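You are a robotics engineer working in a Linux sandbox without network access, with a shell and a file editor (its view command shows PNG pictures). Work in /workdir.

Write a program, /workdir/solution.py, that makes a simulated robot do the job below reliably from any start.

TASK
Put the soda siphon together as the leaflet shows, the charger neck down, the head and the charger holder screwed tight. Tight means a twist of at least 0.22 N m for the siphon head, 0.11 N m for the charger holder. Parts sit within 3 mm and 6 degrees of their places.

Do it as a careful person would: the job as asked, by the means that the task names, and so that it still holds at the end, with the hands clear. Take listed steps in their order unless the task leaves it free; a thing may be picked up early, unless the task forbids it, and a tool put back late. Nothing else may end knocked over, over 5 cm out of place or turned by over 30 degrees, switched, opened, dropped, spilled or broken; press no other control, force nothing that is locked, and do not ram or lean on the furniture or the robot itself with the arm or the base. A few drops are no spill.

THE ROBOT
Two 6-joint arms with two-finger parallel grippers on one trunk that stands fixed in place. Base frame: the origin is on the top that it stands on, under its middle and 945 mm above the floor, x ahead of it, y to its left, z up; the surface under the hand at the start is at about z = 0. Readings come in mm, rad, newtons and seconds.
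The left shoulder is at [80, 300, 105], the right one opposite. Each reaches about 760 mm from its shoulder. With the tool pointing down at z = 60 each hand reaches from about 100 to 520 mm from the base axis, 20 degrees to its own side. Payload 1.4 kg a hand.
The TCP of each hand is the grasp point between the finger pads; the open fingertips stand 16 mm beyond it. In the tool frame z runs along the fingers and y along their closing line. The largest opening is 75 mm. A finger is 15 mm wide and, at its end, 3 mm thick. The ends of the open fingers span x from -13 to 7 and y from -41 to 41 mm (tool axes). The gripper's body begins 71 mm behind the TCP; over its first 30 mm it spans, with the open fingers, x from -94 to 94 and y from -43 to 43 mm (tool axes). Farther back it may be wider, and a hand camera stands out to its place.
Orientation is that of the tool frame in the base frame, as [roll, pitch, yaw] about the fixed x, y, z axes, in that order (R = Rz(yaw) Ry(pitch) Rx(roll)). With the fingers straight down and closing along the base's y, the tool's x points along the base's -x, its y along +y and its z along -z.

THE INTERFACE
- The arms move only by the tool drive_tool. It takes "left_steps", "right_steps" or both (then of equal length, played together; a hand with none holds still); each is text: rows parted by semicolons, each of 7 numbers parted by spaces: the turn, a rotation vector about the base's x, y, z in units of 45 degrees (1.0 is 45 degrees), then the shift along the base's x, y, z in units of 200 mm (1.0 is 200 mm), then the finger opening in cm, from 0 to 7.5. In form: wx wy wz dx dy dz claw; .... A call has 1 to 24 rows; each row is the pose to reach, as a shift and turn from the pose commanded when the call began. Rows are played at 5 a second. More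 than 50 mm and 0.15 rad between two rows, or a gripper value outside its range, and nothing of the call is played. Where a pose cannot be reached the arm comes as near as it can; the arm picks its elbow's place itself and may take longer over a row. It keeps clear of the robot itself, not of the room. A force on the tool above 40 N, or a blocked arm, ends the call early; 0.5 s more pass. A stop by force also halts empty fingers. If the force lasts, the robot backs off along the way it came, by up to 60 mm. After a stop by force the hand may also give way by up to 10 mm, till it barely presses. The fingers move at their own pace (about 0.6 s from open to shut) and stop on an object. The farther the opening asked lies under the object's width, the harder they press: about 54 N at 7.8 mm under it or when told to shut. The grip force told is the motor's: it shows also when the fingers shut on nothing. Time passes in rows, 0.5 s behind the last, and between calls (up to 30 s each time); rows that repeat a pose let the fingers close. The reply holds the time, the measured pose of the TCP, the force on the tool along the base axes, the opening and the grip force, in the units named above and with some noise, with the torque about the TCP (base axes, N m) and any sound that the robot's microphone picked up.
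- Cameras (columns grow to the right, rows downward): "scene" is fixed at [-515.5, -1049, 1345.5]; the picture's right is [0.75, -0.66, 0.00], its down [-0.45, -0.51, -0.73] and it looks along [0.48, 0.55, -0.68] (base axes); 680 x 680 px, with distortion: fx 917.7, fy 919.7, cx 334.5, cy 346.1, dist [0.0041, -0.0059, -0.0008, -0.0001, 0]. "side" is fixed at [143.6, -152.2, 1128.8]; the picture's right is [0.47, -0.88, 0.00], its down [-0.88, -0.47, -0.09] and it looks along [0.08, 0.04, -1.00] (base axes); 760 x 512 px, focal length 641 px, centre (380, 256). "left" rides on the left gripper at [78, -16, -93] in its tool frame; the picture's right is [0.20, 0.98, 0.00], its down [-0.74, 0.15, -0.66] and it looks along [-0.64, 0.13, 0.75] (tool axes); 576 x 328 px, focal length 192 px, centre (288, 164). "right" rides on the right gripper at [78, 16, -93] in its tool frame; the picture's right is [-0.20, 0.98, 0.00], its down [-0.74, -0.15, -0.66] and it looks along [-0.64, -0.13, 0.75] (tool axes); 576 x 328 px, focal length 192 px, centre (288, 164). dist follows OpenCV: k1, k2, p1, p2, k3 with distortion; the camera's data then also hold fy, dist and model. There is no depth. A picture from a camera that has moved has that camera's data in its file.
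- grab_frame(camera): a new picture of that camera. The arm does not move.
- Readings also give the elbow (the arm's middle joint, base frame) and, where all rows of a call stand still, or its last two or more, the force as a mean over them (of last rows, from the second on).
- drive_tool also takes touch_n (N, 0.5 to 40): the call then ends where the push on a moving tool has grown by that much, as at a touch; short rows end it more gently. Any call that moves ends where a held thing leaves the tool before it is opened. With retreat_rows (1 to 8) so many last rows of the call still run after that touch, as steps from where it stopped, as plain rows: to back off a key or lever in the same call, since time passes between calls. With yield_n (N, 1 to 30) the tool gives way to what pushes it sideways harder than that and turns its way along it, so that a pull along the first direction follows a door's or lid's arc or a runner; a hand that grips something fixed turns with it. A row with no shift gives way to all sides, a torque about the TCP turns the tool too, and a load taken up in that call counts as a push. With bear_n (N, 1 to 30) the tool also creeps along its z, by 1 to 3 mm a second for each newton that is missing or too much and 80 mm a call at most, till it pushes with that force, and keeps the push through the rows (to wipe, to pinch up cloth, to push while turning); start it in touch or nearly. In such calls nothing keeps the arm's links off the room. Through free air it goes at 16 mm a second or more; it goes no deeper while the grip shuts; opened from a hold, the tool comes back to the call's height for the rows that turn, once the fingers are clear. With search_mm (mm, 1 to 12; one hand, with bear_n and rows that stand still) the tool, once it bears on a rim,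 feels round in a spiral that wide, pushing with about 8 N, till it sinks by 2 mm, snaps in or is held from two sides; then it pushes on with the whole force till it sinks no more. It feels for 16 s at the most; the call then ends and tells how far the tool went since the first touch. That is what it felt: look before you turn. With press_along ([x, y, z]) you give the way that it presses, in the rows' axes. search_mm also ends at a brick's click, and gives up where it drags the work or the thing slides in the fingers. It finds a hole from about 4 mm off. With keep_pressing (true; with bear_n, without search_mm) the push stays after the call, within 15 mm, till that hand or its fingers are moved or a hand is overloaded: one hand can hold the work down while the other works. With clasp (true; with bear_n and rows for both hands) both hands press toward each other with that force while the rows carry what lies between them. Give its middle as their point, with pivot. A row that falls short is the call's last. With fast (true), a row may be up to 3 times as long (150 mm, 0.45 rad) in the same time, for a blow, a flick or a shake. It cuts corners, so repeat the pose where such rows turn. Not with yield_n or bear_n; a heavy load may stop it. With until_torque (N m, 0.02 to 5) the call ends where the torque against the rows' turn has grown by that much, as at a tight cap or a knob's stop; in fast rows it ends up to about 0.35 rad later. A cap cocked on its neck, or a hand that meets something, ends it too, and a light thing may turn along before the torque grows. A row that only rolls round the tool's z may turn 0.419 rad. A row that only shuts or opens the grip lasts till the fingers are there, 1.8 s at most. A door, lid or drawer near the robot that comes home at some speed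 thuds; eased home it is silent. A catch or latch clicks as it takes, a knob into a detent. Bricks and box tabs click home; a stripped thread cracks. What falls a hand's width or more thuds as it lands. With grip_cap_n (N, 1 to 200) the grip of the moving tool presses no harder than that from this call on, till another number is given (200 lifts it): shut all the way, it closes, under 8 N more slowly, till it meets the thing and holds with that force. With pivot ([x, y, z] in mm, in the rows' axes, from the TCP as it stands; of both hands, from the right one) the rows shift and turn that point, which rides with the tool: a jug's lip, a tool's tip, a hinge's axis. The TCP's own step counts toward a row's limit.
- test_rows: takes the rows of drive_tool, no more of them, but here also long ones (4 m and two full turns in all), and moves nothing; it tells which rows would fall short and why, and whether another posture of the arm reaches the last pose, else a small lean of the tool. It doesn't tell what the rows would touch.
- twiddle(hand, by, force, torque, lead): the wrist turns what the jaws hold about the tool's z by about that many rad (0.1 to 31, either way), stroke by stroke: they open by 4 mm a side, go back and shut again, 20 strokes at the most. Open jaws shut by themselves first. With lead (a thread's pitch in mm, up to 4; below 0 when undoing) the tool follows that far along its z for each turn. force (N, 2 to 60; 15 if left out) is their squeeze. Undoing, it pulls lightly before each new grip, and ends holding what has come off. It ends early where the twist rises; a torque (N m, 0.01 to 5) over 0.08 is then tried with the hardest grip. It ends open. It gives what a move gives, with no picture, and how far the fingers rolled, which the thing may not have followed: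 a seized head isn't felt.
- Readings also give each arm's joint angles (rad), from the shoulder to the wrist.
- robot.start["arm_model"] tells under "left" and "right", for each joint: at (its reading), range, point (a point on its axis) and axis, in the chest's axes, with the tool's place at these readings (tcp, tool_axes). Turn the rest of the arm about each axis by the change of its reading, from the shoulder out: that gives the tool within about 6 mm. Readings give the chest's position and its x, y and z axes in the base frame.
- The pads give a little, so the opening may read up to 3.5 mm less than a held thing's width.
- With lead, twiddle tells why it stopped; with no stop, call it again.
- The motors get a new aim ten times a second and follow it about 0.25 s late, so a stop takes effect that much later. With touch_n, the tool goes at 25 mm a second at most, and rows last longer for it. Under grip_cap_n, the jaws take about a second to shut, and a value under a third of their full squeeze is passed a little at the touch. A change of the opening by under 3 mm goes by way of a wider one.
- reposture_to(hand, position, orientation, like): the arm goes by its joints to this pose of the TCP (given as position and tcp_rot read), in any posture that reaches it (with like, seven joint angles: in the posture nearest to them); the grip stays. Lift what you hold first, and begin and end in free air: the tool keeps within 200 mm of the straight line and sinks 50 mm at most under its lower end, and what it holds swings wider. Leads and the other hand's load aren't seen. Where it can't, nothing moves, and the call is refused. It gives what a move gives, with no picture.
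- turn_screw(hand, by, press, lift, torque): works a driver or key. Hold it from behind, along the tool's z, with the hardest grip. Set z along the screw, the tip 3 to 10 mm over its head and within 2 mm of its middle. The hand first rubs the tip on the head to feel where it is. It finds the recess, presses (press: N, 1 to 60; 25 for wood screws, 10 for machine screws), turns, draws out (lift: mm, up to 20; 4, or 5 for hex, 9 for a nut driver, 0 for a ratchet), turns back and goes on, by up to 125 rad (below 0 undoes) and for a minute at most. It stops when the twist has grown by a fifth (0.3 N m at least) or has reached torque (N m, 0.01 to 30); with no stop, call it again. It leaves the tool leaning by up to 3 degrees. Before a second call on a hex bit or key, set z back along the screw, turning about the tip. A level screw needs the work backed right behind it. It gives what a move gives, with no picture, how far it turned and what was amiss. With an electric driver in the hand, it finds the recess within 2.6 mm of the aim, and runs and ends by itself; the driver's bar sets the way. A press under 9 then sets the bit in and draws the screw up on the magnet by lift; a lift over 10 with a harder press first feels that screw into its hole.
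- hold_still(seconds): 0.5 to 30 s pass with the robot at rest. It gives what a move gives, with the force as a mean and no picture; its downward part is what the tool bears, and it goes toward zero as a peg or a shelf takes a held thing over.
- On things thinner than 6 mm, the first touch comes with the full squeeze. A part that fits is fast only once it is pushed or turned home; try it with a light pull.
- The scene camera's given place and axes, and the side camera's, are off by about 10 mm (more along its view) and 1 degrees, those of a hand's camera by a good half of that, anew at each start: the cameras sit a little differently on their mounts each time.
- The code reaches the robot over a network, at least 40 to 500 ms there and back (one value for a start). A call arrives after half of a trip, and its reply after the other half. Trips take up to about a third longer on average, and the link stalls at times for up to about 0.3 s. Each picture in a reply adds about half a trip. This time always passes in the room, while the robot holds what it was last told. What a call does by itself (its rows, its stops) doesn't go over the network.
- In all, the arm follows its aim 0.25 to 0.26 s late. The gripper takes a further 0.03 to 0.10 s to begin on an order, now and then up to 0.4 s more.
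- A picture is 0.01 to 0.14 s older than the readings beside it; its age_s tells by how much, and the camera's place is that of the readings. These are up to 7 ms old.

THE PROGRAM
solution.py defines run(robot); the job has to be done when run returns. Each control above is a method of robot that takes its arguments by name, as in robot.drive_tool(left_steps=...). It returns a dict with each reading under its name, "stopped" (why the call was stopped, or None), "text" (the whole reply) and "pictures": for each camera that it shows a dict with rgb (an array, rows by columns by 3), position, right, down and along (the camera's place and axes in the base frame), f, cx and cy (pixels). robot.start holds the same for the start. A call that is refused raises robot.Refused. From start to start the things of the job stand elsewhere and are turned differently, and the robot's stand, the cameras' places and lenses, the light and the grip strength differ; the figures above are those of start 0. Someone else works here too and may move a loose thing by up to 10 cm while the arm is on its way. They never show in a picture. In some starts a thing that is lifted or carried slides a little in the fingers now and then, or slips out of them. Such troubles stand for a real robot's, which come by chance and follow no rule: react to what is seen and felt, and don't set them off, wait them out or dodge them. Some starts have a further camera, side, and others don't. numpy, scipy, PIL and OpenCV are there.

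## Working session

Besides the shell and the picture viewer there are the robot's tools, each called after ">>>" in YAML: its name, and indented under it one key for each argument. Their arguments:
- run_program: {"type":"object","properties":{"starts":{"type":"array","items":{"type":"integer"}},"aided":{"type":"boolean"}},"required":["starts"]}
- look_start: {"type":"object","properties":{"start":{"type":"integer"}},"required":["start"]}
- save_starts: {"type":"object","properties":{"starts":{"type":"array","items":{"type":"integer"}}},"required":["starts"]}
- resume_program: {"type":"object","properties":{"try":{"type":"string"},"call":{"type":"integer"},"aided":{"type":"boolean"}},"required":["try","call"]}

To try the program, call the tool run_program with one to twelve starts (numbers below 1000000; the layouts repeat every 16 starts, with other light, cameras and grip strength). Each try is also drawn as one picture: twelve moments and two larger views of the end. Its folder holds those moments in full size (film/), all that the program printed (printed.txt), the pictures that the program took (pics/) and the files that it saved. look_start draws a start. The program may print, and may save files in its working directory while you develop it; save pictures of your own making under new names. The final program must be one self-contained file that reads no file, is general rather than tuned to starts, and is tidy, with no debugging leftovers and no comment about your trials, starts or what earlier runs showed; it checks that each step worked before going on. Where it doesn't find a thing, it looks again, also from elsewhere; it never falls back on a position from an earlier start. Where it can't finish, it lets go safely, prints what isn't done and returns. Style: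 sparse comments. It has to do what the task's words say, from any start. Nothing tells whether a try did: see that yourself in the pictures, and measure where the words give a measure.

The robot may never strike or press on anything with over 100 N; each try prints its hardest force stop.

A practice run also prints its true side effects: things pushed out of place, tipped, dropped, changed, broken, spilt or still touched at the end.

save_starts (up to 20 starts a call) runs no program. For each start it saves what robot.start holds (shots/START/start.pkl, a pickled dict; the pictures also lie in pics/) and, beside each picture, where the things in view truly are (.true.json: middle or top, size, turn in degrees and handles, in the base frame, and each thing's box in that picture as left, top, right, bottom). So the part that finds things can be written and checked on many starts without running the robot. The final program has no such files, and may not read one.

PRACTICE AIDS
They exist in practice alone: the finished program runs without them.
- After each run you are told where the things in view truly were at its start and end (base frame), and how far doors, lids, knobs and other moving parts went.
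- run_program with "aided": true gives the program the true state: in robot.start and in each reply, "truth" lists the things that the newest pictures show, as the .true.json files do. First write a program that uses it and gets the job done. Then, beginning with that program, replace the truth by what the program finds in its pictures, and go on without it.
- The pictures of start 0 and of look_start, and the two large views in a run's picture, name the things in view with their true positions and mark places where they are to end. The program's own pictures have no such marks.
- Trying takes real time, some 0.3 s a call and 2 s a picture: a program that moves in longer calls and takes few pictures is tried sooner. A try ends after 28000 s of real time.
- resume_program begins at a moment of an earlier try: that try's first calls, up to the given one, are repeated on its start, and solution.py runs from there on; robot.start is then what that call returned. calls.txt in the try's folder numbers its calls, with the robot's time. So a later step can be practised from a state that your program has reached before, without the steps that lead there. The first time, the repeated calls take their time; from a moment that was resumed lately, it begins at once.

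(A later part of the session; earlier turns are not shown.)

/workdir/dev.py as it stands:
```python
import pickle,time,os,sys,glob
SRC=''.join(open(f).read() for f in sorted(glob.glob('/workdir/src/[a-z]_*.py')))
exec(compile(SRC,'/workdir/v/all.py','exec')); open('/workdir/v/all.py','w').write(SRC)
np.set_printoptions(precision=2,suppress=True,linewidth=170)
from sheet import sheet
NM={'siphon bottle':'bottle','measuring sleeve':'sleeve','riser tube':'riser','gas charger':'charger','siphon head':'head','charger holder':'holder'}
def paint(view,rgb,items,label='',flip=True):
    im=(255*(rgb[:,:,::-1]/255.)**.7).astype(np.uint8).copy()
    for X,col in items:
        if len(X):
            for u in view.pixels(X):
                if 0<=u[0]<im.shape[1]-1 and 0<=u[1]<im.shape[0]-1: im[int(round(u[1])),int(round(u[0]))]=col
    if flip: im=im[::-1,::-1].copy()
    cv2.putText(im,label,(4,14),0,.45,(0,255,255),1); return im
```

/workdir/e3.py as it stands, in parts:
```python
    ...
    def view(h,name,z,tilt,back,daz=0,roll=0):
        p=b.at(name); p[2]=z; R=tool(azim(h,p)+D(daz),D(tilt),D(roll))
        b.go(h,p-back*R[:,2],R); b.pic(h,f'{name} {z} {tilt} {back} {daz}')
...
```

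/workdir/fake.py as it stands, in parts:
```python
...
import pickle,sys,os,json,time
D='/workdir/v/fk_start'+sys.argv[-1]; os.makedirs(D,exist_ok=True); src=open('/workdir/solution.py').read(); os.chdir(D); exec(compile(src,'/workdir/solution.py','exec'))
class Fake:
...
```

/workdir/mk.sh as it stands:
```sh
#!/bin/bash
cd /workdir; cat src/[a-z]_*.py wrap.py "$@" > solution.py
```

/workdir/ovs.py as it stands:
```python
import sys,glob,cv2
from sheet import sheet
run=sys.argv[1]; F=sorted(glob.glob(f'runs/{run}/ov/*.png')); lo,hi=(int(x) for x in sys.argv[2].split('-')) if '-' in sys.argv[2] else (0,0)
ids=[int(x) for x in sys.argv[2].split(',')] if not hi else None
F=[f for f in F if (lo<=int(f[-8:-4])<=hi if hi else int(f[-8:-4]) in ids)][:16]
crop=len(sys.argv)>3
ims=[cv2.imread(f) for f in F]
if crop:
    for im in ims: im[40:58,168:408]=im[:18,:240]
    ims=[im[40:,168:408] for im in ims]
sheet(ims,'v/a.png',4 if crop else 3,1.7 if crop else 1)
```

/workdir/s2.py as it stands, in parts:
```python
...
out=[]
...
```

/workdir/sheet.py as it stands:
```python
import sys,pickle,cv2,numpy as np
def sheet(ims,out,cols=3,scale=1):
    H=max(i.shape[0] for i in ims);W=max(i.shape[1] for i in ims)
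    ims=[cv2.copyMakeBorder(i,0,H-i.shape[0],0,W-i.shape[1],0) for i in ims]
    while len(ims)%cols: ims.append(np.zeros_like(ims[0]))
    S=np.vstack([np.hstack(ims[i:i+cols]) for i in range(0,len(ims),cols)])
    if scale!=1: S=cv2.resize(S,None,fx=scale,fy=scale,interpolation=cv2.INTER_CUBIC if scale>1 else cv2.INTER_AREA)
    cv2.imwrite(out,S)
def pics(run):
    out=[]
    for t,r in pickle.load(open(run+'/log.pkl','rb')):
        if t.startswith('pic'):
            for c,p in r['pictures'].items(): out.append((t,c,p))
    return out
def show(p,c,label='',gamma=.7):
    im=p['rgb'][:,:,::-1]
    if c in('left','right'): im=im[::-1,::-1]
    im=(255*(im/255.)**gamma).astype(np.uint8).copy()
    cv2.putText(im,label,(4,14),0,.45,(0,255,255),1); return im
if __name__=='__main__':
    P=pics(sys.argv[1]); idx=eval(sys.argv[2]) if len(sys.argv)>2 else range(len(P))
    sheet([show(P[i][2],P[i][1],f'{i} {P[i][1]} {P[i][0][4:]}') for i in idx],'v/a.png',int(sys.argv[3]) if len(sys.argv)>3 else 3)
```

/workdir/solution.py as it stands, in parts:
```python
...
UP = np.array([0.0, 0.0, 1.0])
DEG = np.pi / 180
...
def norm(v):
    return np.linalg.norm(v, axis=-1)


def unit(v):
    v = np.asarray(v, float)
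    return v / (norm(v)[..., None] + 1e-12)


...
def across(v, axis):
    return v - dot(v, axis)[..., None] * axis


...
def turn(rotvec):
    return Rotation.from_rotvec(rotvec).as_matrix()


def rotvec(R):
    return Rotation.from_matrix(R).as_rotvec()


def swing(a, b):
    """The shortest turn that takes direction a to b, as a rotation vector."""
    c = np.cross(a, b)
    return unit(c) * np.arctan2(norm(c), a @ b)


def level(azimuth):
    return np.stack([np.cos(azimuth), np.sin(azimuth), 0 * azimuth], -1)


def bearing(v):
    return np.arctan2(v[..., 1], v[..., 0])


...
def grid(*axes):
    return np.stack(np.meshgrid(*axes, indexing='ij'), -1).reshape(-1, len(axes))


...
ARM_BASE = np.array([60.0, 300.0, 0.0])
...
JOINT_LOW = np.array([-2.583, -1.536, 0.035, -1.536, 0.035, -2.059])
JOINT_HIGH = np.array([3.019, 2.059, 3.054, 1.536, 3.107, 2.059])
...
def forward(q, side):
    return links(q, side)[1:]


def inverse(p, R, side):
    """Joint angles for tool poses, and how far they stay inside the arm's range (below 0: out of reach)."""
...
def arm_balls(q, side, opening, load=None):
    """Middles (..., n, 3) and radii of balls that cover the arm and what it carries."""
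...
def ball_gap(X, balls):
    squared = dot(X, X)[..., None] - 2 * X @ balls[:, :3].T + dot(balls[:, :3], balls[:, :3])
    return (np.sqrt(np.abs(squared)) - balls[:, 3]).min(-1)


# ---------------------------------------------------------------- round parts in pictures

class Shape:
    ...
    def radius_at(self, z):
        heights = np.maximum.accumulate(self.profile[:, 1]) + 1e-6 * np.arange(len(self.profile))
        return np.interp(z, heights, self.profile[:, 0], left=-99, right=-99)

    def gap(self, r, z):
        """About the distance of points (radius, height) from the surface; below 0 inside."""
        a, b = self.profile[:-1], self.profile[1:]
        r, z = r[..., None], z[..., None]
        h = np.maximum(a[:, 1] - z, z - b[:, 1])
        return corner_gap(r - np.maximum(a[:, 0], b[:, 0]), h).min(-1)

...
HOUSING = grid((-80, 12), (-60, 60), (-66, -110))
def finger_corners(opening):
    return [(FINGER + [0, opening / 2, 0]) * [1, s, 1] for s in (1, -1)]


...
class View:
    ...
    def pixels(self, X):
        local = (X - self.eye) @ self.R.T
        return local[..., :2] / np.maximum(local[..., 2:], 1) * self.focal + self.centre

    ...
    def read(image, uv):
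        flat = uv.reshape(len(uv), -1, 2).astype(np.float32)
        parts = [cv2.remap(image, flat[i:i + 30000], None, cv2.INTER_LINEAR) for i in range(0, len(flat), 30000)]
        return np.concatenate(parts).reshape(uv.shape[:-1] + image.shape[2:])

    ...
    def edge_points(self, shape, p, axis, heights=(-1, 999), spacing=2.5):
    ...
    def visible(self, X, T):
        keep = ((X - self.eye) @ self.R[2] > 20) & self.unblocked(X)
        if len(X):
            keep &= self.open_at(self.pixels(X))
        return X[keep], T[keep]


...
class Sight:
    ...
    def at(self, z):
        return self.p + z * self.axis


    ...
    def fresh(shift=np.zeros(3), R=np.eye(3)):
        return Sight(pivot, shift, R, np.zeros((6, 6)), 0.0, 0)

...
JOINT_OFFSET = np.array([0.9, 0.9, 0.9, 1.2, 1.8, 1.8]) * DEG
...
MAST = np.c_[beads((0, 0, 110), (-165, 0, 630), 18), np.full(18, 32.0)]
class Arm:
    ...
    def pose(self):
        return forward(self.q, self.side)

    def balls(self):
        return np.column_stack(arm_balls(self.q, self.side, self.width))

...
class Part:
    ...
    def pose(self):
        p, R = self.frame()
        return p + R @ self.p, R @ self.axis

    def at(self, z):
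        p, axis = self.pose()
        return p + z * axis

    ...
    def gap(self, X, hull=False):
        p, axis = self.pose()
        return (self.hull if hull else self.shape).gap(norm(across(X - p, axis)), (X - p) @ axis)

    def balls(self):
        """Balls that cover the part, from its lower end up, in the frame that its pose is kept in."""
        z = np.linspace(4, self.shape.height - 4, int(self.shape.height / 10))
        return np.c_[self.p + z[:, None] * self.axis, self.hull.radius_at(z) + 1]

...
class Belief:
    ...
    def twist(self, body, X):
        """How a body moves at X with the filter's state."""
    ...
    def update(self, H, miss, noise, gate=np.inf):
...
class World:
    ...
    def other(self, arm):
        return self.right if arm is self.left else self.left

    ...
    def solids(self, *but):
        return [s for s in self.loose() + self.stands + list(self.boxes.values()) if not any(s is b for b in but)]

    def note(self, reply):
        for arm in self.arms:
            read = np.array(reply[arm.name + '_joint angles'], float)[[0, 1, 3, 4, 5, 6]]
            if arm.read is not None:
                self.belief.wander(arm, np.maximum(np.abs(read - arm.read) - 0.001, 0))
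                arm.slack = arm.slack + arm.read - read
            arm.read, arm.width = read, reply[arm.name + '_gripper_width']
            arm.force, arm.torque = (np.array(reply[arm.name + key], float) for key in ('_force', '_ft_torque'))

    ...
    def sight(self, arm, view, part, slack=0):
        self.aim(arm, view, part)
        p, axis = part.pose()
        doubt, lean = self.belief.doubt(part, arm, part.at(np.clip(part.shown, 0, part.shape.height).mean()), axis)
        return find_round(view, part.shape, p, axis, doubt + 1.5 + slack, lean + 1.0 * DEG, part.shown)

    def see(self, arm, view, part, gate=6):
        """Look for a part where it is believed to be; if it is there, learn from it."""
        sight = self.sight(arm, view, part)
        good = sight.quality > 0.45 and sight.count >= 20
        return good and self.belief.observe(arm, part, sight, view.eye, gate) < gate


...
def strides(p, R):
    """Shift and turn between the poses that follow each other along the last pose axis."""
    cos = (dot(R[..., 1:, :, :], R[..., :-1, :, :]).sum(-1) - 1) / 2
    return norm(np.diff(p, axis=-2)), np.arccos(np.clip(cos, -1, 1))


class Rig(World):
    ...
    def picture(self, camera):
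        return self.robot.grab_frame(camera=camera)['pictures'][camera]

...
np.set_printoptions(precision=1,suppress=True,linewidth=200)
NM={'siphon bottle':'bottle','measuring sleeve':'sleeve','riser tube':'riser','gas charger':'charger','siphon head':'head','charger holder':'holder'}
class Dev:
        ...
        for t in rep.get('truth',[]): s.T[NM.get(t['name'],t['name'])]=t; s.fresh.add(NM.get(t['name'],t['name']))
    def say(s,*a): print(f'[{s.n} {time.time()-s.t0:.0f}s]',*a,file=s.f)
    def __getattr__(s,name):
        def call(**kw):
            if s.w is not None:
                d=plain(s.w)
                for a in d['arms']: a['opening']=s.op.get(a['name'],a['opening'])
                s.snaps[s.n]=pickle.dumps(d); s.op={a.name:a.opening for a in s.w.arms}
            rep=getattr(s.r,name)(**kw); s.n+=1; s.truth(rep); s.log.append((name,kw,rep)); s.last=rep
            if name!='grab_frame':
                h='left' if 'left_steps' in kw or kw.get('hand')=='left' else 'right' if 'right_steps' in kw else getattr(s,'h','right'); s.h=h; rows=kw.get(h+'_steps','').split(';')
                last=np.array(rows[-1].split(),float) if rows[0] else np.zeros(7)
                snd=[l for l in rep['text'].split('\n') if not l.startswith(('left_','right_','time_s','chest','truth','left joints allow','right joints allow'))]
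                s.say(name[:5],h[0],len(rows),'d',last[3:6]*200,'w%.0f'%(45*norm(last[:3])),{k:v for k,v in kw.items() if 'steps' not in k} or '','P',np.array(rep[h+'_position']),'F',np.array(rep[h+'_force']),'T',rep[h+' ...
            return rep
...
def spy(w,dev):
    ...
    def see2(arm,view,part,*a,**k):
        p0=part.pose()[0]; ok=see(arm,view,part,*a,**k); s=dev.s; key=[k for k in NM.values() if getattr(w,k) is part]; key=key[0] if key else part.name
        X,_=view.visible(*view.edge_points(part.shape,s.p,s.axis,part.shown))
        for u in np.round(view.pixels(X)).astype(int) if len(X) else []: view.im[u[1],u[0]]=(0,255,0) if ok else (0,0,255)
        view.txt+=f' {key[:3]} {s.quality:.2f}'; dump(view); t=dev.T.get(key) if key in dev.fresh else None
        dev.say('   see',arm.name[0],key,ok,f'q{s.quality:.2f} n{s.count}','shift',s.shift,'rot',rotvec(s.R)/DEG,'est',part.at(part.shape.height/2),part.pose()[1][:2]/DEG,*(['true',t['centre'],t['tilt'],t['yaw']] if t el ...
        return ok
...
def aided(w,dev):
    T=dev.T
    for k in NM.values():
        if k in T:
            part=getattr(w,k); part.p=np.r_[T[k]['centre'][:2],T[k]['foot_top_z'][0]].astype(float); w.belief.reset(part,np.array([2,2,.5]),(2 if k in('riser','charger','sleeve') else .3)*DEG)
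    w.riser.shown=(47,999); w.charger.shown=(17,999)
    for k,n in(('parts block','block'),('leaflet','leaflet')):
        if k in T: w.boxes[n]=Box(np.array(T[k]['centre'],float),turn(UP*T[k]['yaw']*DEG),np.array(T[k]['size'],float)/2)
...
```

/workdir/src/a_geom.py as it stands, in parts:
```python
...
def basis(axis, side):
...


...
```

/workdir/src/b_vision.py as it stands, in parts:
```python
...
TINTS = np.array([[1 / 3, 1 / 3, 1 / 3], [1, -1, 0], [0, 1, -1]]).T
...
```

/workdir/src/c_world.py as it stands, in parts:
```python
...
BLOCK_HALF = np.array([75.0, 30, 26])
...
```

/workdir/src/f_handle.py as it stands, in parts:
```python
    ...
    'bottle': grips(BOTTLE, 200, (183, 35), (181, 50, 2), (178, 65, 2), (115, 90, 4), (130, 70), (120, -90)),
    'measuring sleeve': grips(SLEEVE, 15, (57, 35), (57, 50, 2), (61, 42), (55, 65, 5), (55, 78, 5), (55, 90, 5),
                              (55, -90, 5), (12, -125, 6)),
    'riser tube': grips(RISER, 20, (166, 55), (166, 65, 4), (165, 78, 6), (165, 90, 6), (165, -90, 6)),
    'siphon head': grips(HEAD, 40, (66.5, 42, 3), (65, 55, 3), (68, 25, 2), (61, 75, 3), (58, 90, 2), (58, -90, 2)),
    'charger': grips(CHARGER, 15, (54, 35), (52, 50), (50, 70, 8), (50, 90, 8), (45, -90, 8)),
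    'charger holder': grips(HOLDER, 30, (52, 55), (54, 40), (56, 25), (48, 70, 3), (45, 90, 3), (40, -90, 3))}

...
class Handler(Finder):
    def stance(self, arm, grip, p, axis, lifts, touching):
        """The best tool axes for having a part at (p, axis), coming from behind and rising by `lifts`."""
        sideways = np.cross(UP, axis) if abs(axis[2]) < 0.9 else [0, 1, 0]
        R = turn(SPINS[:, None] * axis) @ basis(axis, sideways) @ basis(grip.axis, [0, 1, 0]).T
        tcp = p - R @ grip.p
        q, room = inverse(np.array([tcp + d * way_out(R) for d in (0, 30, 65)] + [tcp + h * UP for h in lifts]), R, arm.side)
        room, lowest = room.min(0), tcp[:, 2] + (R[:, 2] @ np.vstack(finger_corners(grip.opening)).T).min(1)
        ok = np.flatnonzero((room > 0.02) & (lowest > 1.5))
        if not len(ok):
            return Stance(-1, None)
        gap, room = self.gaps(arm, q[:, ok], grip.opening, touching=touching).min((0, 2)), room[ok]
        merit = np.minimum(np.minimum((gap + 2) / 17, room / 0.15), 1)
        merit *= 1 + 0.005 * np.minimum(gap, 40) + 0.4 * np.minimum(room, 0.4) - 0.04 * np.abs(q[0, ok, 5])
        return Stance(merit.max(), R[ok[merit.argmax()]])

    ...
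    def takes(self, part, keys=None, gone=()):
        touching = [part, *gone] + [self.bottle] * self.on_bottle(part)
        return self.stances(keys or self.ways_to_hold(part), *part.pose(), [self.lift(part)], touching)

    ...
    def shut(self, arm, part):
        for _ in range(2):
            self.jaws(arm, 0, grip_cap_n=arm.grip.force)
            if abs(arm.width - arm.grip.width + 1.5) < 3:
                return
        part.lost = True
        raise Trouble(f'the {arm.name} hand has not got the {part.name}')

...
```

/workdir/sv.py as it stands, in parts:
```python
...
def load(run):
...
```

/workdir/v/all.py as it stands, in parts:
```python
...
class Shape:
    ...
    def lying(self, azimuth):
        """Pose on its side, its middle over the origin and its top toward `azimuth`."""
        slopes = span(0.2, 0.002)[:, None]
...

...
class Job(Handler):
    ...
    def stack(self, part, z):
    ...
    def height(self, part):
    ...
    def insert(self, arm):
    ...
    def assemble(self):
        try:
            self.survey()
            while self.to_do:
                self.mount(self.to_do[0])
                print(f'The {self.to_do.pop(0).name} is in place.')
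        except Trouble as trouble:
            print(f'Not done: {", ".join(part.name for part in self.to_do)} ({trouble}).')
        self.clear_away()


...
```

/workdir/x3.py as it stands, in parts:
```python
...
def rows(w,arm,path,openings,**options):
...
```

```bash
cd /workdir && sed -i 's/touching = \[part, \*gone\] + \[self.bottle\] \* self.on_bottle(part)/touching = [part, *gone, self.bottle] if self.on_bottle(part) else [part, *gone]/' src/f_handle.py; export OMP_NUM_THREADS=1; (timeout 500 python3 p1.py 0 1 2 3 4 5 6 7 > v/o1.txt 2>&1 & sleep 1; timeout 500 python3 p1.py 8 9 10 11 12 13 14 15 > v/o2.txt 2>&1; wait); cat v/o1.txt v/o2.txt; wc -l src/*
```

```text
0 here 0.53 [ 287. -187.] -> [ 287. -187.] [] 0.53 24.5s
     sleeve 0.32 l57/50 DET 0.32 0.32 l57/50[350. 180.][0. 0. 1.] | r tube 1.45 r166/65 | n head 1.43 r65/55 ST 0.67 l124/95 | harger 1.36 r52/50 | holder 1.36 r52/55 ST 0.54 l114/90
1 here -0.20 [  6. 130.] -> [310.  50.] ['1.38 l183/35'] 0.93 14.5s
     sleeve 1.37 r57/50 | r tube 1.46 r166/65 | n head 1.47 r66/42 ST 0.99 r124/95 | harger 1.35 r52/50 | holder 1.44 l52/55 ST 0.93 r114/90
2 here 0.77 [238. -36.] -> [238. -36.] [] 0.77 4.1s
     sleeve 1.42 l57/35 | r tube 1.46 l166/55 | n head 1.47 l66/42 ST 0.83 l114/90 | harger 1.35 l52/50 | holder 1.39 r52/55 ST 0.77 l114/90
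3 here 0.85 [293. -20.] -> [293. -20.] [] 0.85 4.7s
     sleeve 1.42 r57/35 | r tube 1.47 r166/55 | n head 1.49 l66/42 ST 0.85 l114/90 | harger 1.36 l52/50 | holder 1.39 l52/55 ST 0.92 r114/90
4 here 0.85 [244.  -1.] -> [244.  -1.] [] 0.85 4.7s
     sleeve 1.47 l57/35 | r tube 1.47 l166/55 | n head 1.46 r66/42 ST 0.85 l114/90 | harger 1.36 r52/50 | holder 1.42 r52/55 ST 0.86 l114/90
5 here 0.54 [164. -60.] -> [285.  50.] ['1.49 l183/35'] 0.95 16.0s
     sleeve 1.44 l57/35 | r tube 1.47 l166/55 | n head 1.47 l66/42 ST 0.95 l122/90 | harger 1.31 l52/50 | holder 1.45 l52/55 ST 0.96 l122/90
6 here 0.96 [302. -42.] -> [302. -42.] [] 0.96 4.7s
     sleeve 1.47 r57/35 | r tube 1.47 r166/55 | n head 1.48 l66/42 ST 1.06 l114/90 | harger 1.36 r52/50 | holder 1.44 l52/55 ST 1.04 r114/90
7 here 0.93 [ 359. -106.] -> [ 359. -106.] [] 0.93 4.7s
     sleeve 1.47 r57/35 | r tube 1.45 r166/65 | n head 1.44 r66/42 ST 1.06 l122/90 | harger 1.36 r52/50 | holder 1.41 r52/55 ST 0.93 l114/90
8 here 0.85 [284. -38.] -> [284. -38.] [] 0.85 4.8s
     sleeve 1.35 l57/35 | r tube 1.47 r166/55 | n head 1.46 r66/42 ST 0.85 l114/90 | harger 1.36 r52/50 | holder 1.44 r52/55 ST 0.92 r114/90
9 here 0.85 [317.  21.] -> [317.  21.] [] 0.85 5.4s
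     sleeve 1.46 l57/35 | r tube 1.47 l166/55 | n head 1.47 r66/42 ST 0.85 r124/95 | harger 1.36 l52/50 | holder 1.45 r52/55 ST 0.86 l114/90
10 here 0.83 [261.  61.] -> [261.  61.] [] 0.83 4.4s
     sleeve 1.34 l57/35 | r tube 1.46 r166/65 | n head 1.48 r66/42 ST 0.88 r114/90 | harger 1.35 r52/50 | holder 1.42 l52/55 ST 0.83 r114/90
11 here 0.44 [279. 202.] -> [335.   0.] ['1.45 r181/50'] 1.04 5.5s
     sleeve 1.45 l57/35 | r tube 1.45 l166/65 | n head 1.48 l66/42 ST 1.06 r114/90 | harger 1.36 l52/50 | holder 1.43 l52/55 ST 1.04 l114/90
12 here 0.54 [329. 188.] -> [335.   0.] ['1.48 l183/35'] 1.04 5.6s
     sleeve 1.08 l57/35 | r tube 1.45 l166/65 | n head 1.48 l66/42 ST 1.06 l114/90 | harger 1.36 l52/50 | holder 1.45 r52/55 ST 1.04 l114/90
13 here -0.42 [139. 177.] -> [335. 150.] ['1.45 r181/50'] 0.83 18.1s
     sleeve 1.34 r57/50 | r tube 1.46 l166/55 | n head 1.46 l66/42 ST 0.88 r114/90 | harger 1.33 l52/50 | holder 1.43 l52/55 ST 0.83 r114/90
14 here 0.74 [433. 202.] -> [433. 202.] [] 0.74 4.0s
     sleeve 1.46 l57/35 | r tube 1.47 l166/55 | n head 1.49 l66/42 ST 0.74 r124/95 | harger 1.35 l52/50 | holder 1.43 l52/55 ST 0.76 r124/95
15 here 0.86 [222.  10.] -> [222.  10.] [] 0.86 4.3s
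     sleeve 1.47 l57/35 | r tube 1.47 r166/55 | n head 1.47 l66/42 ST 0.99 r114/90 | harger 1.35 l52/50 | holder 0.89 r52/55 ST 0.86 r114/90
  204 src/a_geom.py
  374 src/b_vision.py
  270 src/c_world.py
  217 src/d_motion.py
  164 src/e_search.py
  227 src/f_handle.py
  375 src/g_job.py
 1831 total
```

```bash
cd /workdir && python3 - <<'E'
def sub(f,a,b):
    s=open(f).read(); assert s.count(a)==1,(f,a,s.count(a)); open(f,'w').write(s.replace(a,b))
sub('src/f_handle.py','''        merit *= 1 + 0.005 * np.minimum(gap, 40) + 0.4 * np.minimum(room, 0.4) - 0.04 * np.abs(q[0, ok, 5])
''','''        stretch = max(norm(p[:2] - ARM_BASE[:2] * [1, arm.side]) - 450, 0)
        merit *= 1 + 0.005 * np.minimum(gap, 40) + 0.4 * np.minimum(room, 0.4) - 0.04 * np.abs(q[0, ok, 5]) - stretch / 900
''')
E
cat > wrap.py <<'E'
# ---- development wrapper
import pickle,time,traceback,os,copy
np.set_printoptions(precision=1,suppress=True,linewidth=200)
NM={'siphon bottle':'bottle','measuring sleeve':'sleeve','riser tube':'riser','gas charger':'charger','siphon head':'head','charger holder':'holder'}
KEY={'bottle':'bottle','measuring sleeve':'sleeve','riser tube':'riser','charger':'charger','siphon head':'head','charger holder':'holder'}
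class Dev:
    def __init__(s,robot):
        s.r=robot; s.start=robot.start; s.Refused=robot.Refused; s.T={}; s.n=0; s.f=open('dev.txt','w',buffering=1); s.lf=open('calls.pkl','wb'); s.w=None; s.t0=time.time(); s.t=0; s.truth(robot.start); os.makedirs('ov',exist_ok=True); s.keep('start',{},robot.start); s.hook=None
    def keep(s,name,kw,rep): pickle.dump((name,kw,rep),s.lf); s.lf.flush()
    def truth(s,rep):
        s.fresh=set()
        for t in rep.get('truth',[]): s.T[NM.get(t['name'],t['name'])]=t; s.fresh.add(NM.get(t['name'],t['name']))
    def say(s,*a): print(f'[{s.n} {time.time()-s.t0:.0f}s]',*a,file=s.f)
    def __getattr__(s,name):
        def call(**kw):
            rep=getattr(s.r,name)(**kw); s.n+=1; s.truth(rep); s.keep(name,kw,rep)
            if name!='grab_frame':
                h='left' if 'left_steps' in kw else 'right'; rows=kw.get(h+'_steps','').split(';'); s.t=rep.get('time_s',0)
                last=np.array(rows[-1].split(),float) if rows[0] else np.zeros(7)
                snd=[l for l in rep['text'].split('\n') if not l.startswith(('left_','right_','time_s','chest','truth','left joints allow','right joints allow','stopped'))]
                s.say(name[:5],h[0],len(rows),'d',last[3:6]*200,'w%.0f'%(45*norm(last[:3])),{k:v for k,v in kw.items() if 'steps' not in k} or '','P',np.array(rep[h+'_position']),'F',np.array(rep[h+'_force']),'Tz',rep[h+'_ft_torque'][2],rep[('left' if h=='right' else 'right')+'_ft_torque'][2],'g',rep[h+'_gripper_width'],rep[h+'_gripper_force'],'STOP '+rep['stopped'] if rep['stopped'] else '','SND '+' '.join(snd)[:200] if ''.join(snd).strip() else '')
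            return rep
        return call
def brief(x):
    if isinstance(x,(Arm,Part)): return x.name.split()[-1]
    if isinstance(x,Grip): return f'{x.z:.0f}/{np.arctan2(-x.axis[0],-x.axis[2])/DEG:.0f}'
    if isinstance(x,np.ndarray): return f'az{bearing(-x[:,0])/DEG:.0f}' if x.shape==(3,3) else str(x) if x.size<7 else '..'
    if isinstance(x,(tuple,list)): return '('+','.join(brief(y) for y in x[:7])+')'
    if isinstance(x,(float,np.floating)): return f'{x:.2f}'
    return '..' if isinstance(x,(dict,Shot)) else str(x)
def spy(w,dev):
    dev.w=w; w.dev=dev; hv=w.hand_view; see=w.see; sight=w.sight; picture=w.picture; ids={}
    def pic(arm): p=picture(arm); p['id']=dev.n; return p
    def hand_view(arm,pic):
        v=hv(arm,pic); v.im=(255*(pic['rgb'][:,:,::-1]/255.)**.7).astype(np.uint8).copy(); v.id=pic.get('id',0); v.txt=arm.name[0]+str(v.id)
        if not os.path.exists(f'ov/{v.id:04d}.jpg'): dump(v)
        return v
    def dump(v):
        im=v.im[::-1,::-1].copy(); cv2.putText(im,v.txt,(4,14),0,.45,(0,255,255),1); cv2.imwrite(f'ov/{v.id:04d}.jpg',im,[cv2.IMWRITE_JPEG_QUALITY,95])
    def sight2(arm,view,part,*a,**k):
        s=sight(arm,view,part,*a,**k); dev.s=s; return s
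    def see2(arm,view,part,*a,**k):
        ok=see(arm,view,part,*a,**k); s=dev.s; key=KEY[part.name]
        X,_=view.visible(*view.edge_points(part.shape,s.p,s.axis,part.shown))
        for u in np.round(view.pixels(X)).astype(int) if len(X) else []: view.im[u[1],u[0]]=(0,255,0) if ok else (0,0,255)
        view.txt+=f' {key[:3]} {s.quality:.2f}'; dump(view); t=dev.T.get(key) if key in dev.fresh and view.id==dev.n else None
        dev.say('   see',arm.name[0],key,bool(ok),f'q{s.quality:.2f} n{s.count}','sh',s.shift,'rot',rotvec(s.R)/DEG,'est',part.at(90 if part is w.bottle else part.shape.height/2),part.pose()[1][:2]/DEG,*(['true',t['centre'],t['tilt']] if t else []))
        return ok
    w.hand_view,w.see,w.sight,w.picture=hand_view,see2,sight2,pic
    def trace(name,pre=True):
        f=getattr(w,name)
        def g(*a,**k):
            if pre: dev.say('>>',name,*[brief(x) for x in a],f't={dev.t:.0f}')
            if dev.hook: dev.hook(name,*a)
            try: r=f(*a,**k)
            except Trouble as e:
                if not hasattr(e,'said'): dev.say('TROUBLE',name,e); e.said=1
                raise
            if r is not None: dev.say('<<',name,brief(r))
            return r
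        setattr(w,name,g)
    for n in 'survey mount locate approach pick put_down insert post lower seated tighten snug let_go clear_away'.split(): trace(n)
    for n in 'centre detour find travel withdraw'.split(): trace(n,False)
    watch=w.watch
    def watch2(arm):
        r=watch(arm); part=arm.part; b=w.bottle; h=w.height(part); z=max(FITS[part.name].mouth-h,0) if not FITS[part.name].thread else 0
        dev.say('OFFSET',across(part.at(z)-b.p,b.axis)[:2],'h %.1f'%h,(part.pose()[1]-b.axis)[:2]/DEG); return r
    w.watch=watch2
    seated=w.seated; stack=w.stack
    def stack2(part,z):
        if z is not None and part.p is not None: dev.say('SEAT',part.name,'dz %.1f'%(w.height(part)-z),'top off',across(part.at(part.shape.height)-w.bottle.p,w.bottle.axis)[:2],'lean',(part.axis-w.bottle.axis)[:2]/DEG)
        stack(part,z)
    w.stack=stack2
HOOK=None
def run(robot):
    dev=Dev(robot)
    try:
        w=Job(dev); spy(w,dev)
        if HOOK: HOOK(w,dev)
        w.assemble()
    except Exception: dev.say(traceback.format_exc()); print(traceback.format_exc()[-900:])
    dev.say('END',f't={dev.t:.0f} cpu={time.process_time():.0f}')
E
sed -i 's/\.png/.jpg/; s/v\/a.jpg/v\/a.png/' ovs.py; cat ovs.py | head -4
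cat > mock.py <<'E'
# crude stand-in for the robot: kinematics, rule-based contacts and a flat renderer.  mock.py LAYOUT SEED [events]
import pickle,sys,os,json,time,glob,shutil
N,SEED=int(sys.argv[1]),int(sys.argv[2]); EV=sys.argv[3:]
D=f'/workdir/runs/m{N}_{SEED}'; shutil.rmtree(D,ignore_errors=True); os.makedirs(D); src=open('/workdir/solution.py').read(); os.chdir(D); open('solution.py','w').write(src); exec(compile(src,D+'/solution.py','exec'))
rng=np.random.default_rng(SEED); INV={v:k for k,v in NM.items()}
class Mock:
    class Refused(Exception): pass
    def __init__(s):
        st=pickle.load(open(f'/workdir/shots/{N}/start.pkl','rb')); T={}
        for f in glob.glob(f'/workdir/shots/{N}/pics/000_*.true.json'):
            for t in json.load(open(f))['things']: T[NM.get(t['name'],t['name'])]=t
        w=s.w=World(); w.note(st); s.t=0; s.seat={}; s.turned={}; s.hits={}; s.cap={}; s.tz={}; s.twist={}; s.ev=list(EV)
        for k in NM.values(): getattr(w,k).p=np.r_[T[k]['centre'][:2],round(T[k]['foot_top_z'][0])].astype(float)
        w.block.p=np.array(T['parts block']['centre'],float); w.block.R=turn(UP*T['parts block']['yaw']*DEG)
        x,y=T['leaflet']['centre'][:2]; yaw=(T['leaflet']['yaw']+90)*DEG; s.board=BOARD@turn(yaw*UP).T+[x,y,0]
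        w.leaflet.R=turn(yaw*UP)@basis(unit(BOARD[3]-BOARD[0]),[0,-1,0]); w.leaflet.p=s.board.mean(0)+46*w.leaflet.R[:,2]
        for a in w.arms: a.error[:6]=rng.normal(size=6)*JOINT_OFFSET*.9; a.cmd=forward(a.read,a.side); a.eye=a.eye+rng.normal(size=3)*2; a.on=None; s.tz[a]=0
        s.start=s.reply(); s.start['pictures']={a.name:s.render(a) for a in w.arms}
    def reply(s,stopped=None):
        r=dict(text='',stopped=stopped,time_s=s.t)
        for a in s.w.arms: r.update({a.name+'_joint angles':np.insert(a.read,2,0),a.name+'_position':forward(a.read,a.side)[0],a.name+'_gripper_width':round(a.width,1),a.name+'_gripper_force':0,a.name+'_force':[0,0,0],a.name+'_ft_torque':[0,0,round(s.tz[a]+rng.normal()*.04,2)]})
        return r
    def grab_frame(s,camera):
        s.t+=.5; return {'pictures':{camera:s.render(getattr(s.w,camera))},'truth':[dict(name=INV[KEY[p.name]],centre=p.at(p.shape.height/2).round(),tilt=round(np.arccos(min(p.pose()[1][2],1))/DEG)) for p in s.w.parts]}
    def render(s,a):
        w=s.w; p,R=a.pose(); eye=p+R@a.eye; C=a.lens@R.T; im=np.full((656,1152,3),(170,150,125),np.uint8); items=[]
        def col(c,k=0): return np.array([182,162,137])*np.exp(np.linalg.solve(TINTS.T,c)+k)-12
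        def add(X,c,key=None): items.append((norm(X.mean(0)-eye) if key is None else key,X,c))
        ring=level(np.arange(32)*np.pi/16)
        def pieces(part,z0=-1):
            q,ax=part.pose(); rr=ring@turn(swing(UP,ax+1e-9)).T; P=part.shape.profile; out=[]
            for (r0,h0),(r1,h1) in zip(P[:-1],P[1:]):
                if h1-h0>.3 and h1>z0: h0=max(h0,z0); out.append((q+ax*(h0+h1)/2,np.vstack([q+h0*ax+r0*rr,q+h1*ax+r1*rr]),col(part.colour[0],.28+.08*(r0>12))*(.8 if part is w.sleeve and r0<12 else 1),max(r0,r1)))
            return out
        bz=w.bottle.pose()[0]
        for part in w.parts:
            q,ax=part.pose(); z0=-1
            if w.block.gap(q+ax*2)<0: z0=52-q[2]
            inb=part is not w.bottle and norm((q-bz)[:2])<6 and ax[2]>.9
            if inb and not FITS[part.name].thread: z0=FITS[part.name].mouth+bz[2]-q[2]
            for m,X,c,r in pieces(part,z0): add(X,c,norm(m-eye)-(120 if inb and FITS[part.name].thread else 0)-(40 if z0>0 and not inb else 0)-(40 if part is w.holder and inb else 0))
        B=w.block.p+(grid([-1,1],[-1,1],[-1,1])*BLOCK_HALF)@w.block.R.T; d=norm(w.block.p-eye); add(B,col([-.7,.22,.24]),d+20); add(B[1::2],col([-.3,.22,.24]),d+19); add(s.board,col([.3,0,0]),2000)
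        for b in w.other(a).balls(): add(b[:3]+ring@C*b[3]*.8,(50,50,50))
        for f in finger_corners(a.width)+[HOUSING]: add(p+f@R.T,(45,45,45),-500)
        for _,X,c in sorted(items,key=lambda i:-i[0]):
            L=(X-eye)@C.T; 
            if (L[:,2]<5).any():
                if (L[:,2]>5).sum()<2 or len(X)==32: continue
                L[:,2]=np.maximum(L[:,2],5)
            uv=np.clip((L[:,:2]/L[:,2:]*192+[288,164])*2-.5,-2e4,2e4); cv2.fillConvexPoly(im,cv2.convexHull(np.round(uv*16).astype(np.int32)),np.clip(c,0,255).tolist(),8,4)
        im=np.clip(cv2.resize(im,(576,328),interpolation=cv2.INTER_AREA)+rng.normal(size=(328,576,3))*1.5,0,255).astype(np.uint8)
        return dict(rgb=im,position=eye,right=C[0],down=C[1],along=C[2],f=192.,cx=288.,cy=164.)
    def lay(s,part,xy=None,az=None):
        m=part.at(part.shape.height/2)*[1,1,0] if xy is None else np.r_[xy,0]; ax=part.pose()[1]; az=(bearing(ax) if abs(ax[2])<.8 else rng.uniform(0,6.28)) if az is None else az
        part.arm=None; part.p,part.axis=part.shape.lying(az); part.p=part.p+m
        for _ in range(200):
            b=part.balls()
            if min((o.gap(b[:,:3])-b[:,3]).min() for o in s.w.solids(part))>2: break
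            part.p=part.p+np.r_[rng.normal(size=2)*8,0]
        print('   mock: lying',part.name,part.at(part.shape.height/2).round(),round(az/DEG))
    def release(s,a):
        part,b=a.part,s.w.bottle; part.p,part.axis=part.pose(); part.arm=a.part=None
        if part is not b and norm((part.p-b.p)[:2])<6 and 10<part.p[2]<FITS[part.name].mouth-1: s.seat[part]=FITS[part.name].rest; s.turned[part]=0
        elif part.axis[2]>.98 and part.p[2]<(25 if part is b else 8) and part not in(s.w.riser,s.w.charger): part.p[2]=0; part.axis=UP
        else: s.lay(part)
    def drive_tool(s,**kw):
        w=s.w; a=w.left if 'left_steps' in kw else w.right; rows=np.array([r.split() for r in kw[a.name+'_steps'].split(';')],float); b=w.bottle
        P=a.cmd[0]+np.vstack([[0,0,0],rows[:,3:6]*200]); Rs=turn(np.vstack([[0,0,0],rows[:,:3]*np.pi/4]))@a.cmd[1]; x,y=strides(P,Rs); k=3 if kw.get('fast') else 1
        if len(rows)>24 or x.max()>50*k or y.max()>.15*k or rows[:,6].max()>7.5: print('   mock: REFUSED',x.max(),y.max()); raise s.Refused('too long')
        s.t+=len(rows)*.2+.9; stop=None
        for p,R,op in zip(P[1:],Rs[1:],rows[:,6]*10):
            az0=bearing(-a.pose()[1][:,0]); q,room=inverse(p,R,a.side); q=np.clip(q,JOINT_LOW-.035,JOINT_HIGH+.035)
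            if room<-.05: s.hits['reach '+a.name]=(round(room,2),dev_n())
            a.cmd=p,R; a.read=q+rng.normal(size=6)*.0007; part=a.part
            if part:
                tip=part.at(0); floor=0 if part.pose()[1][2]>.9 else -99
                if part is not b and norm((tip-b.p)[:2])<16 and tip[2]>10:
                    f=FITS[part.name]; floor=f.rest if a.inside or norm((tip-b.p)[:2])<(5 if f.thread else 1.6) else f.mouth; a.inside=max(tip[2],floor)<f.mouth-.5
                if tip[2]<floor: a.read=inverse(p+UP*(floor-tip[2]),R,a.side)[0]
                for e in s.ev:
                    if e=='drop:'+KEY[part.name] and rng.uniform()<.12:
                        s.ev.remove(e); s.release(a); a.width=0; a.cmd=forward(a.read,a.side); return s.reply('stopped in row 3: the held thing left the tool')
                    if e=='slide:'+KEY[part.name] and rng.uniform()<.1: s.ev.remove(e); T=turn([0,5*DEG,0]); part.p=T@part.p+[2,0,2]; part.axis=T@part.axis
            if a.on is not None and a.on in s.seat:
                c=a.on; th=FITS[c.name].thread; s.turned[c]=min(s.turned[c]+((az0-bearing(-a.pose()[1][:,0]))/DEG+180)%360-180,1080+17); tw=max(s.turned[c]-1080,0)*.03
                s.tz[a],s.tz[w.other(a)]=tw,-tw; s.twist[c.name]=round(max(s.twist.get(c.name,0),tw),2); s.seat[c]=FITS[c.name].rest-min(s.turned[c],1080)/360*th.pitch
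                if w.other(a).on is not b: s.hits['unheld']=dev_n()
            tcp,Rt=a.pose()
            for e in list(s.ev):
                if e[:4] in('move','topp'):
                    o=getattr(w,e.split(':')[1])
                    if norm(o.at(o.shape.height)-tcp)<90:
                        s.ev.remove(e); xy=o.p[:2]+level(rng.uniform(0,6.28))[:2]*90
                        if e[0]=='t': s.lay(o,xy)
                        else: o.p=np.r_[xy,0]; print('   mock: moved',o.name,xy.round())
            if op>a.width:
                if a.part: s.release(a)
                if a.on in s.turned: s.turned[a.on]=min(s.turned[a.on],1080)
                a.on=None; a.width=op; s.tz={x:0 for x in s.tz}
            elif not a.part and a.on is None and op<a.width:
                was=a.width; a.width=op
                for o in sorted(w.parts,key=lambda o:-o.shape.radius_at(np.clip((tcp-o.at(0))@o.axis,0,o.shape.height-3))):
                    z=(tcp-o.at(0))@o.pose()[1]; g=Rt.T@(o.at(z)-tcp); r=float(o.shape.radius_at(min(z,o.shape.height-3)))
                    if op<2*r and 0<z<o.shape.height+8 and abs(g[1])+r<was/2+1 and norm(g[[0,2]])<13:
                        a.width=2*r-1.2
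                        if abs(g[1])>3: s.hits['offcentre '+o.name]=(g.round(1).tolist(),dev_n())
                        if o in s.seat and FITS[o.name].thread and w.other(a).on is b or o is b and kw.get('grip_cap_n')==40 and z<130 and len(s.seat)>2: a.on=o
                        else: ax=unit(Rt.T@o.axis*[1,0,1]); o.p,o.axis,o.arm,a.part=g*[1,0,1]-z*ax,ax,a,o; a.inside=s.seat.pop(o,None) is not None
                        break
            for o,z in s.seat.items(): o.p,o.axis=b.at(z),b.pose()[1]
            X,rad=arm_balls(a.q,a.side,a.width)
            def hit(n,g):
                if g<0 and g<s.hits.get(n,(0,))[0]: s.hits[n]=(round(g,1),dev_n())
            for o in w.solids(a.part,w.stands[a is w.right]):
                g=o.gap(X,hull=True)-rad; near=isinstance(o,Part) and norm(across(tcp-o.at(0),o.pose()[1]))<45; nm=getattr(o,'name','box')
                hit(f'{a.name} {nm}',g[:-16].min() if near else g.min())
                if a.part and o not in s.seat and o is not b and not(o is w.block and a.part.at(0)[2]<53): L=a.part.balls(); hit(f'load {nm}',(o.gap(tcp+L[:,:3]@Rt.T)-L[:,3]).min()+3)
            hit('arms',(ball_gap(X,np.vstack([w.other(a).balls(),MAST]))-rad).min()); hit('table',(tcp+np.vstack(finger_corners(a.width))@Rt.T)[:,2].min()); hit('table body',(X[:-16,2]-rad[:-16]).min())
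        return s.reply(stop)
def dev_n(): return DEV.n
_D=Dev
def Dev(r):
    global DEV; DEV=_D(r); DEV.keep=lambda *a:0; return DEV
m=Mock(); t=time.time(); import io,contextlib; buf=io.StringIO()
with contextlib.redirect_stdout(buf): run(m)
print(N,SEED,EV,'seated',len(m.seat),m.twist,'hits',m.hits,f'sim {m.t:.0f} calls {DEV.n} cpu {time.time()-t:.0f}','unused',m.ev); print(''.join('     '+l+'\n' for l in buf.getvalue().split('\n') if l and 'is in place' not in l),end='')
E
./mk.sh; export OMP_NUM_THREADS=1; (timeout 550 python3 mock.py 9 1 > v/o1.txt 2>&1 & timeout 550 python3 mock.py 5 1 > v/o2.txt 2>&1; wait); cat v/o1.txt v/o2.txt
```

```text
import sys,glob,cv2
from sheet import sheet
run=sys.argv[1]; F=sorted(glob.glob(f'runs/{run}/ov/*.jpg')); lo,hi=(int(x) for x in sys.argv[2].split('-')) if '-' in sys.argv[2] else (0,0)
ids=[int(x) for x in sys.argv[2].split(',')] if not hi else None
9 1 [] seated 0 {} hits {} sim 79 calls 40 cpu 48 unused []
     uns/m9_1/solution.py", line 1887, in g
         try: r=f(*a,**k)
                ~^^^^^^^^
       File "/workdir/runs/m9_1/solution.py", line 1669, in insert
         self.post(arm, rays)
         ~~~~~~~~~^^^^^^^^^^^
       File "/workdir/runs/m9_1/solution.py", line 1887, in g
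         try: r=f(*a,**k)
                ~^^^^^^^^
       File "/workdir/runs/m9_1/solution.py", line 1627, in post
         q = self.viewpoint(helper, X, [190, 220, 260], [5, 15, 30],
                            lambda ray: ray[:, 2] - 4 * (ray @ unsure) ** 2 + unlike(ray, earlier), self.bottle)
       File "/workdir/runs/m9_1/solution.py", line 1033, in viewpoint
         gap = self.gaps(arm, q[ok], FULL_OPEN).min(-1)
               ~~~~~~~~~^^^^^^^^^^^^^^^^^^^^^^^
       File "/workdir/runs/m9_1/solution.py", line 964, in gaps
         near = norm(X - middle) - radii < size + 70
                     ~~^~~~~~~~
     ValueError: operands could not be broadcast together with shapes (250,50,3) (4,3) 
5 1 [] seated 0 {} hits {} sim 107 calls 60 cpu 57 unused []
     uns/m5_1/solution.py", line 1887, in g
         try: r=f(*a,**k)
                ~^^^^^^^^
       File "/workdir/runs/m5_1/solution.py", line 1669, in insert
         self.post(arm, rays)
         ~~~~~~~~~^^^^^^^^^^^
       File "/workdir/runs/m5_1/solution.py", line 1887, in g
         try: r=f(*a,**k)
                ~^^^^^^^^
       File "/workdir/runs/m5_1/solution.py", line 1627, in post
         q = self.viewpoint(helper, X, [190, 220, 260], [5, 15, 30],
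                            lambda ray: ray[:, 2] - 4 * (ray @ unsure) ** 2 + unlike(ray, earlier), self.bottle)
       File "/workdir/runs/m5_1/solution.py", line 1033, in viewpoint
         gap = self.gaps(arm, q[ok], FULL_OPEN).min(-1)
               ~~~~~~~~~^^^^^^^^^^^^^^^^^^^^^^^
       File "/workdir/runs/m5_1/solution.py", line 964, in gaps
         near = norm(X - middle) - radii < size + 70
                     ~~^~~~~~~~
     ValueError: operands could not be broadcast together with shapes (253,50,3) (4,3) 
```

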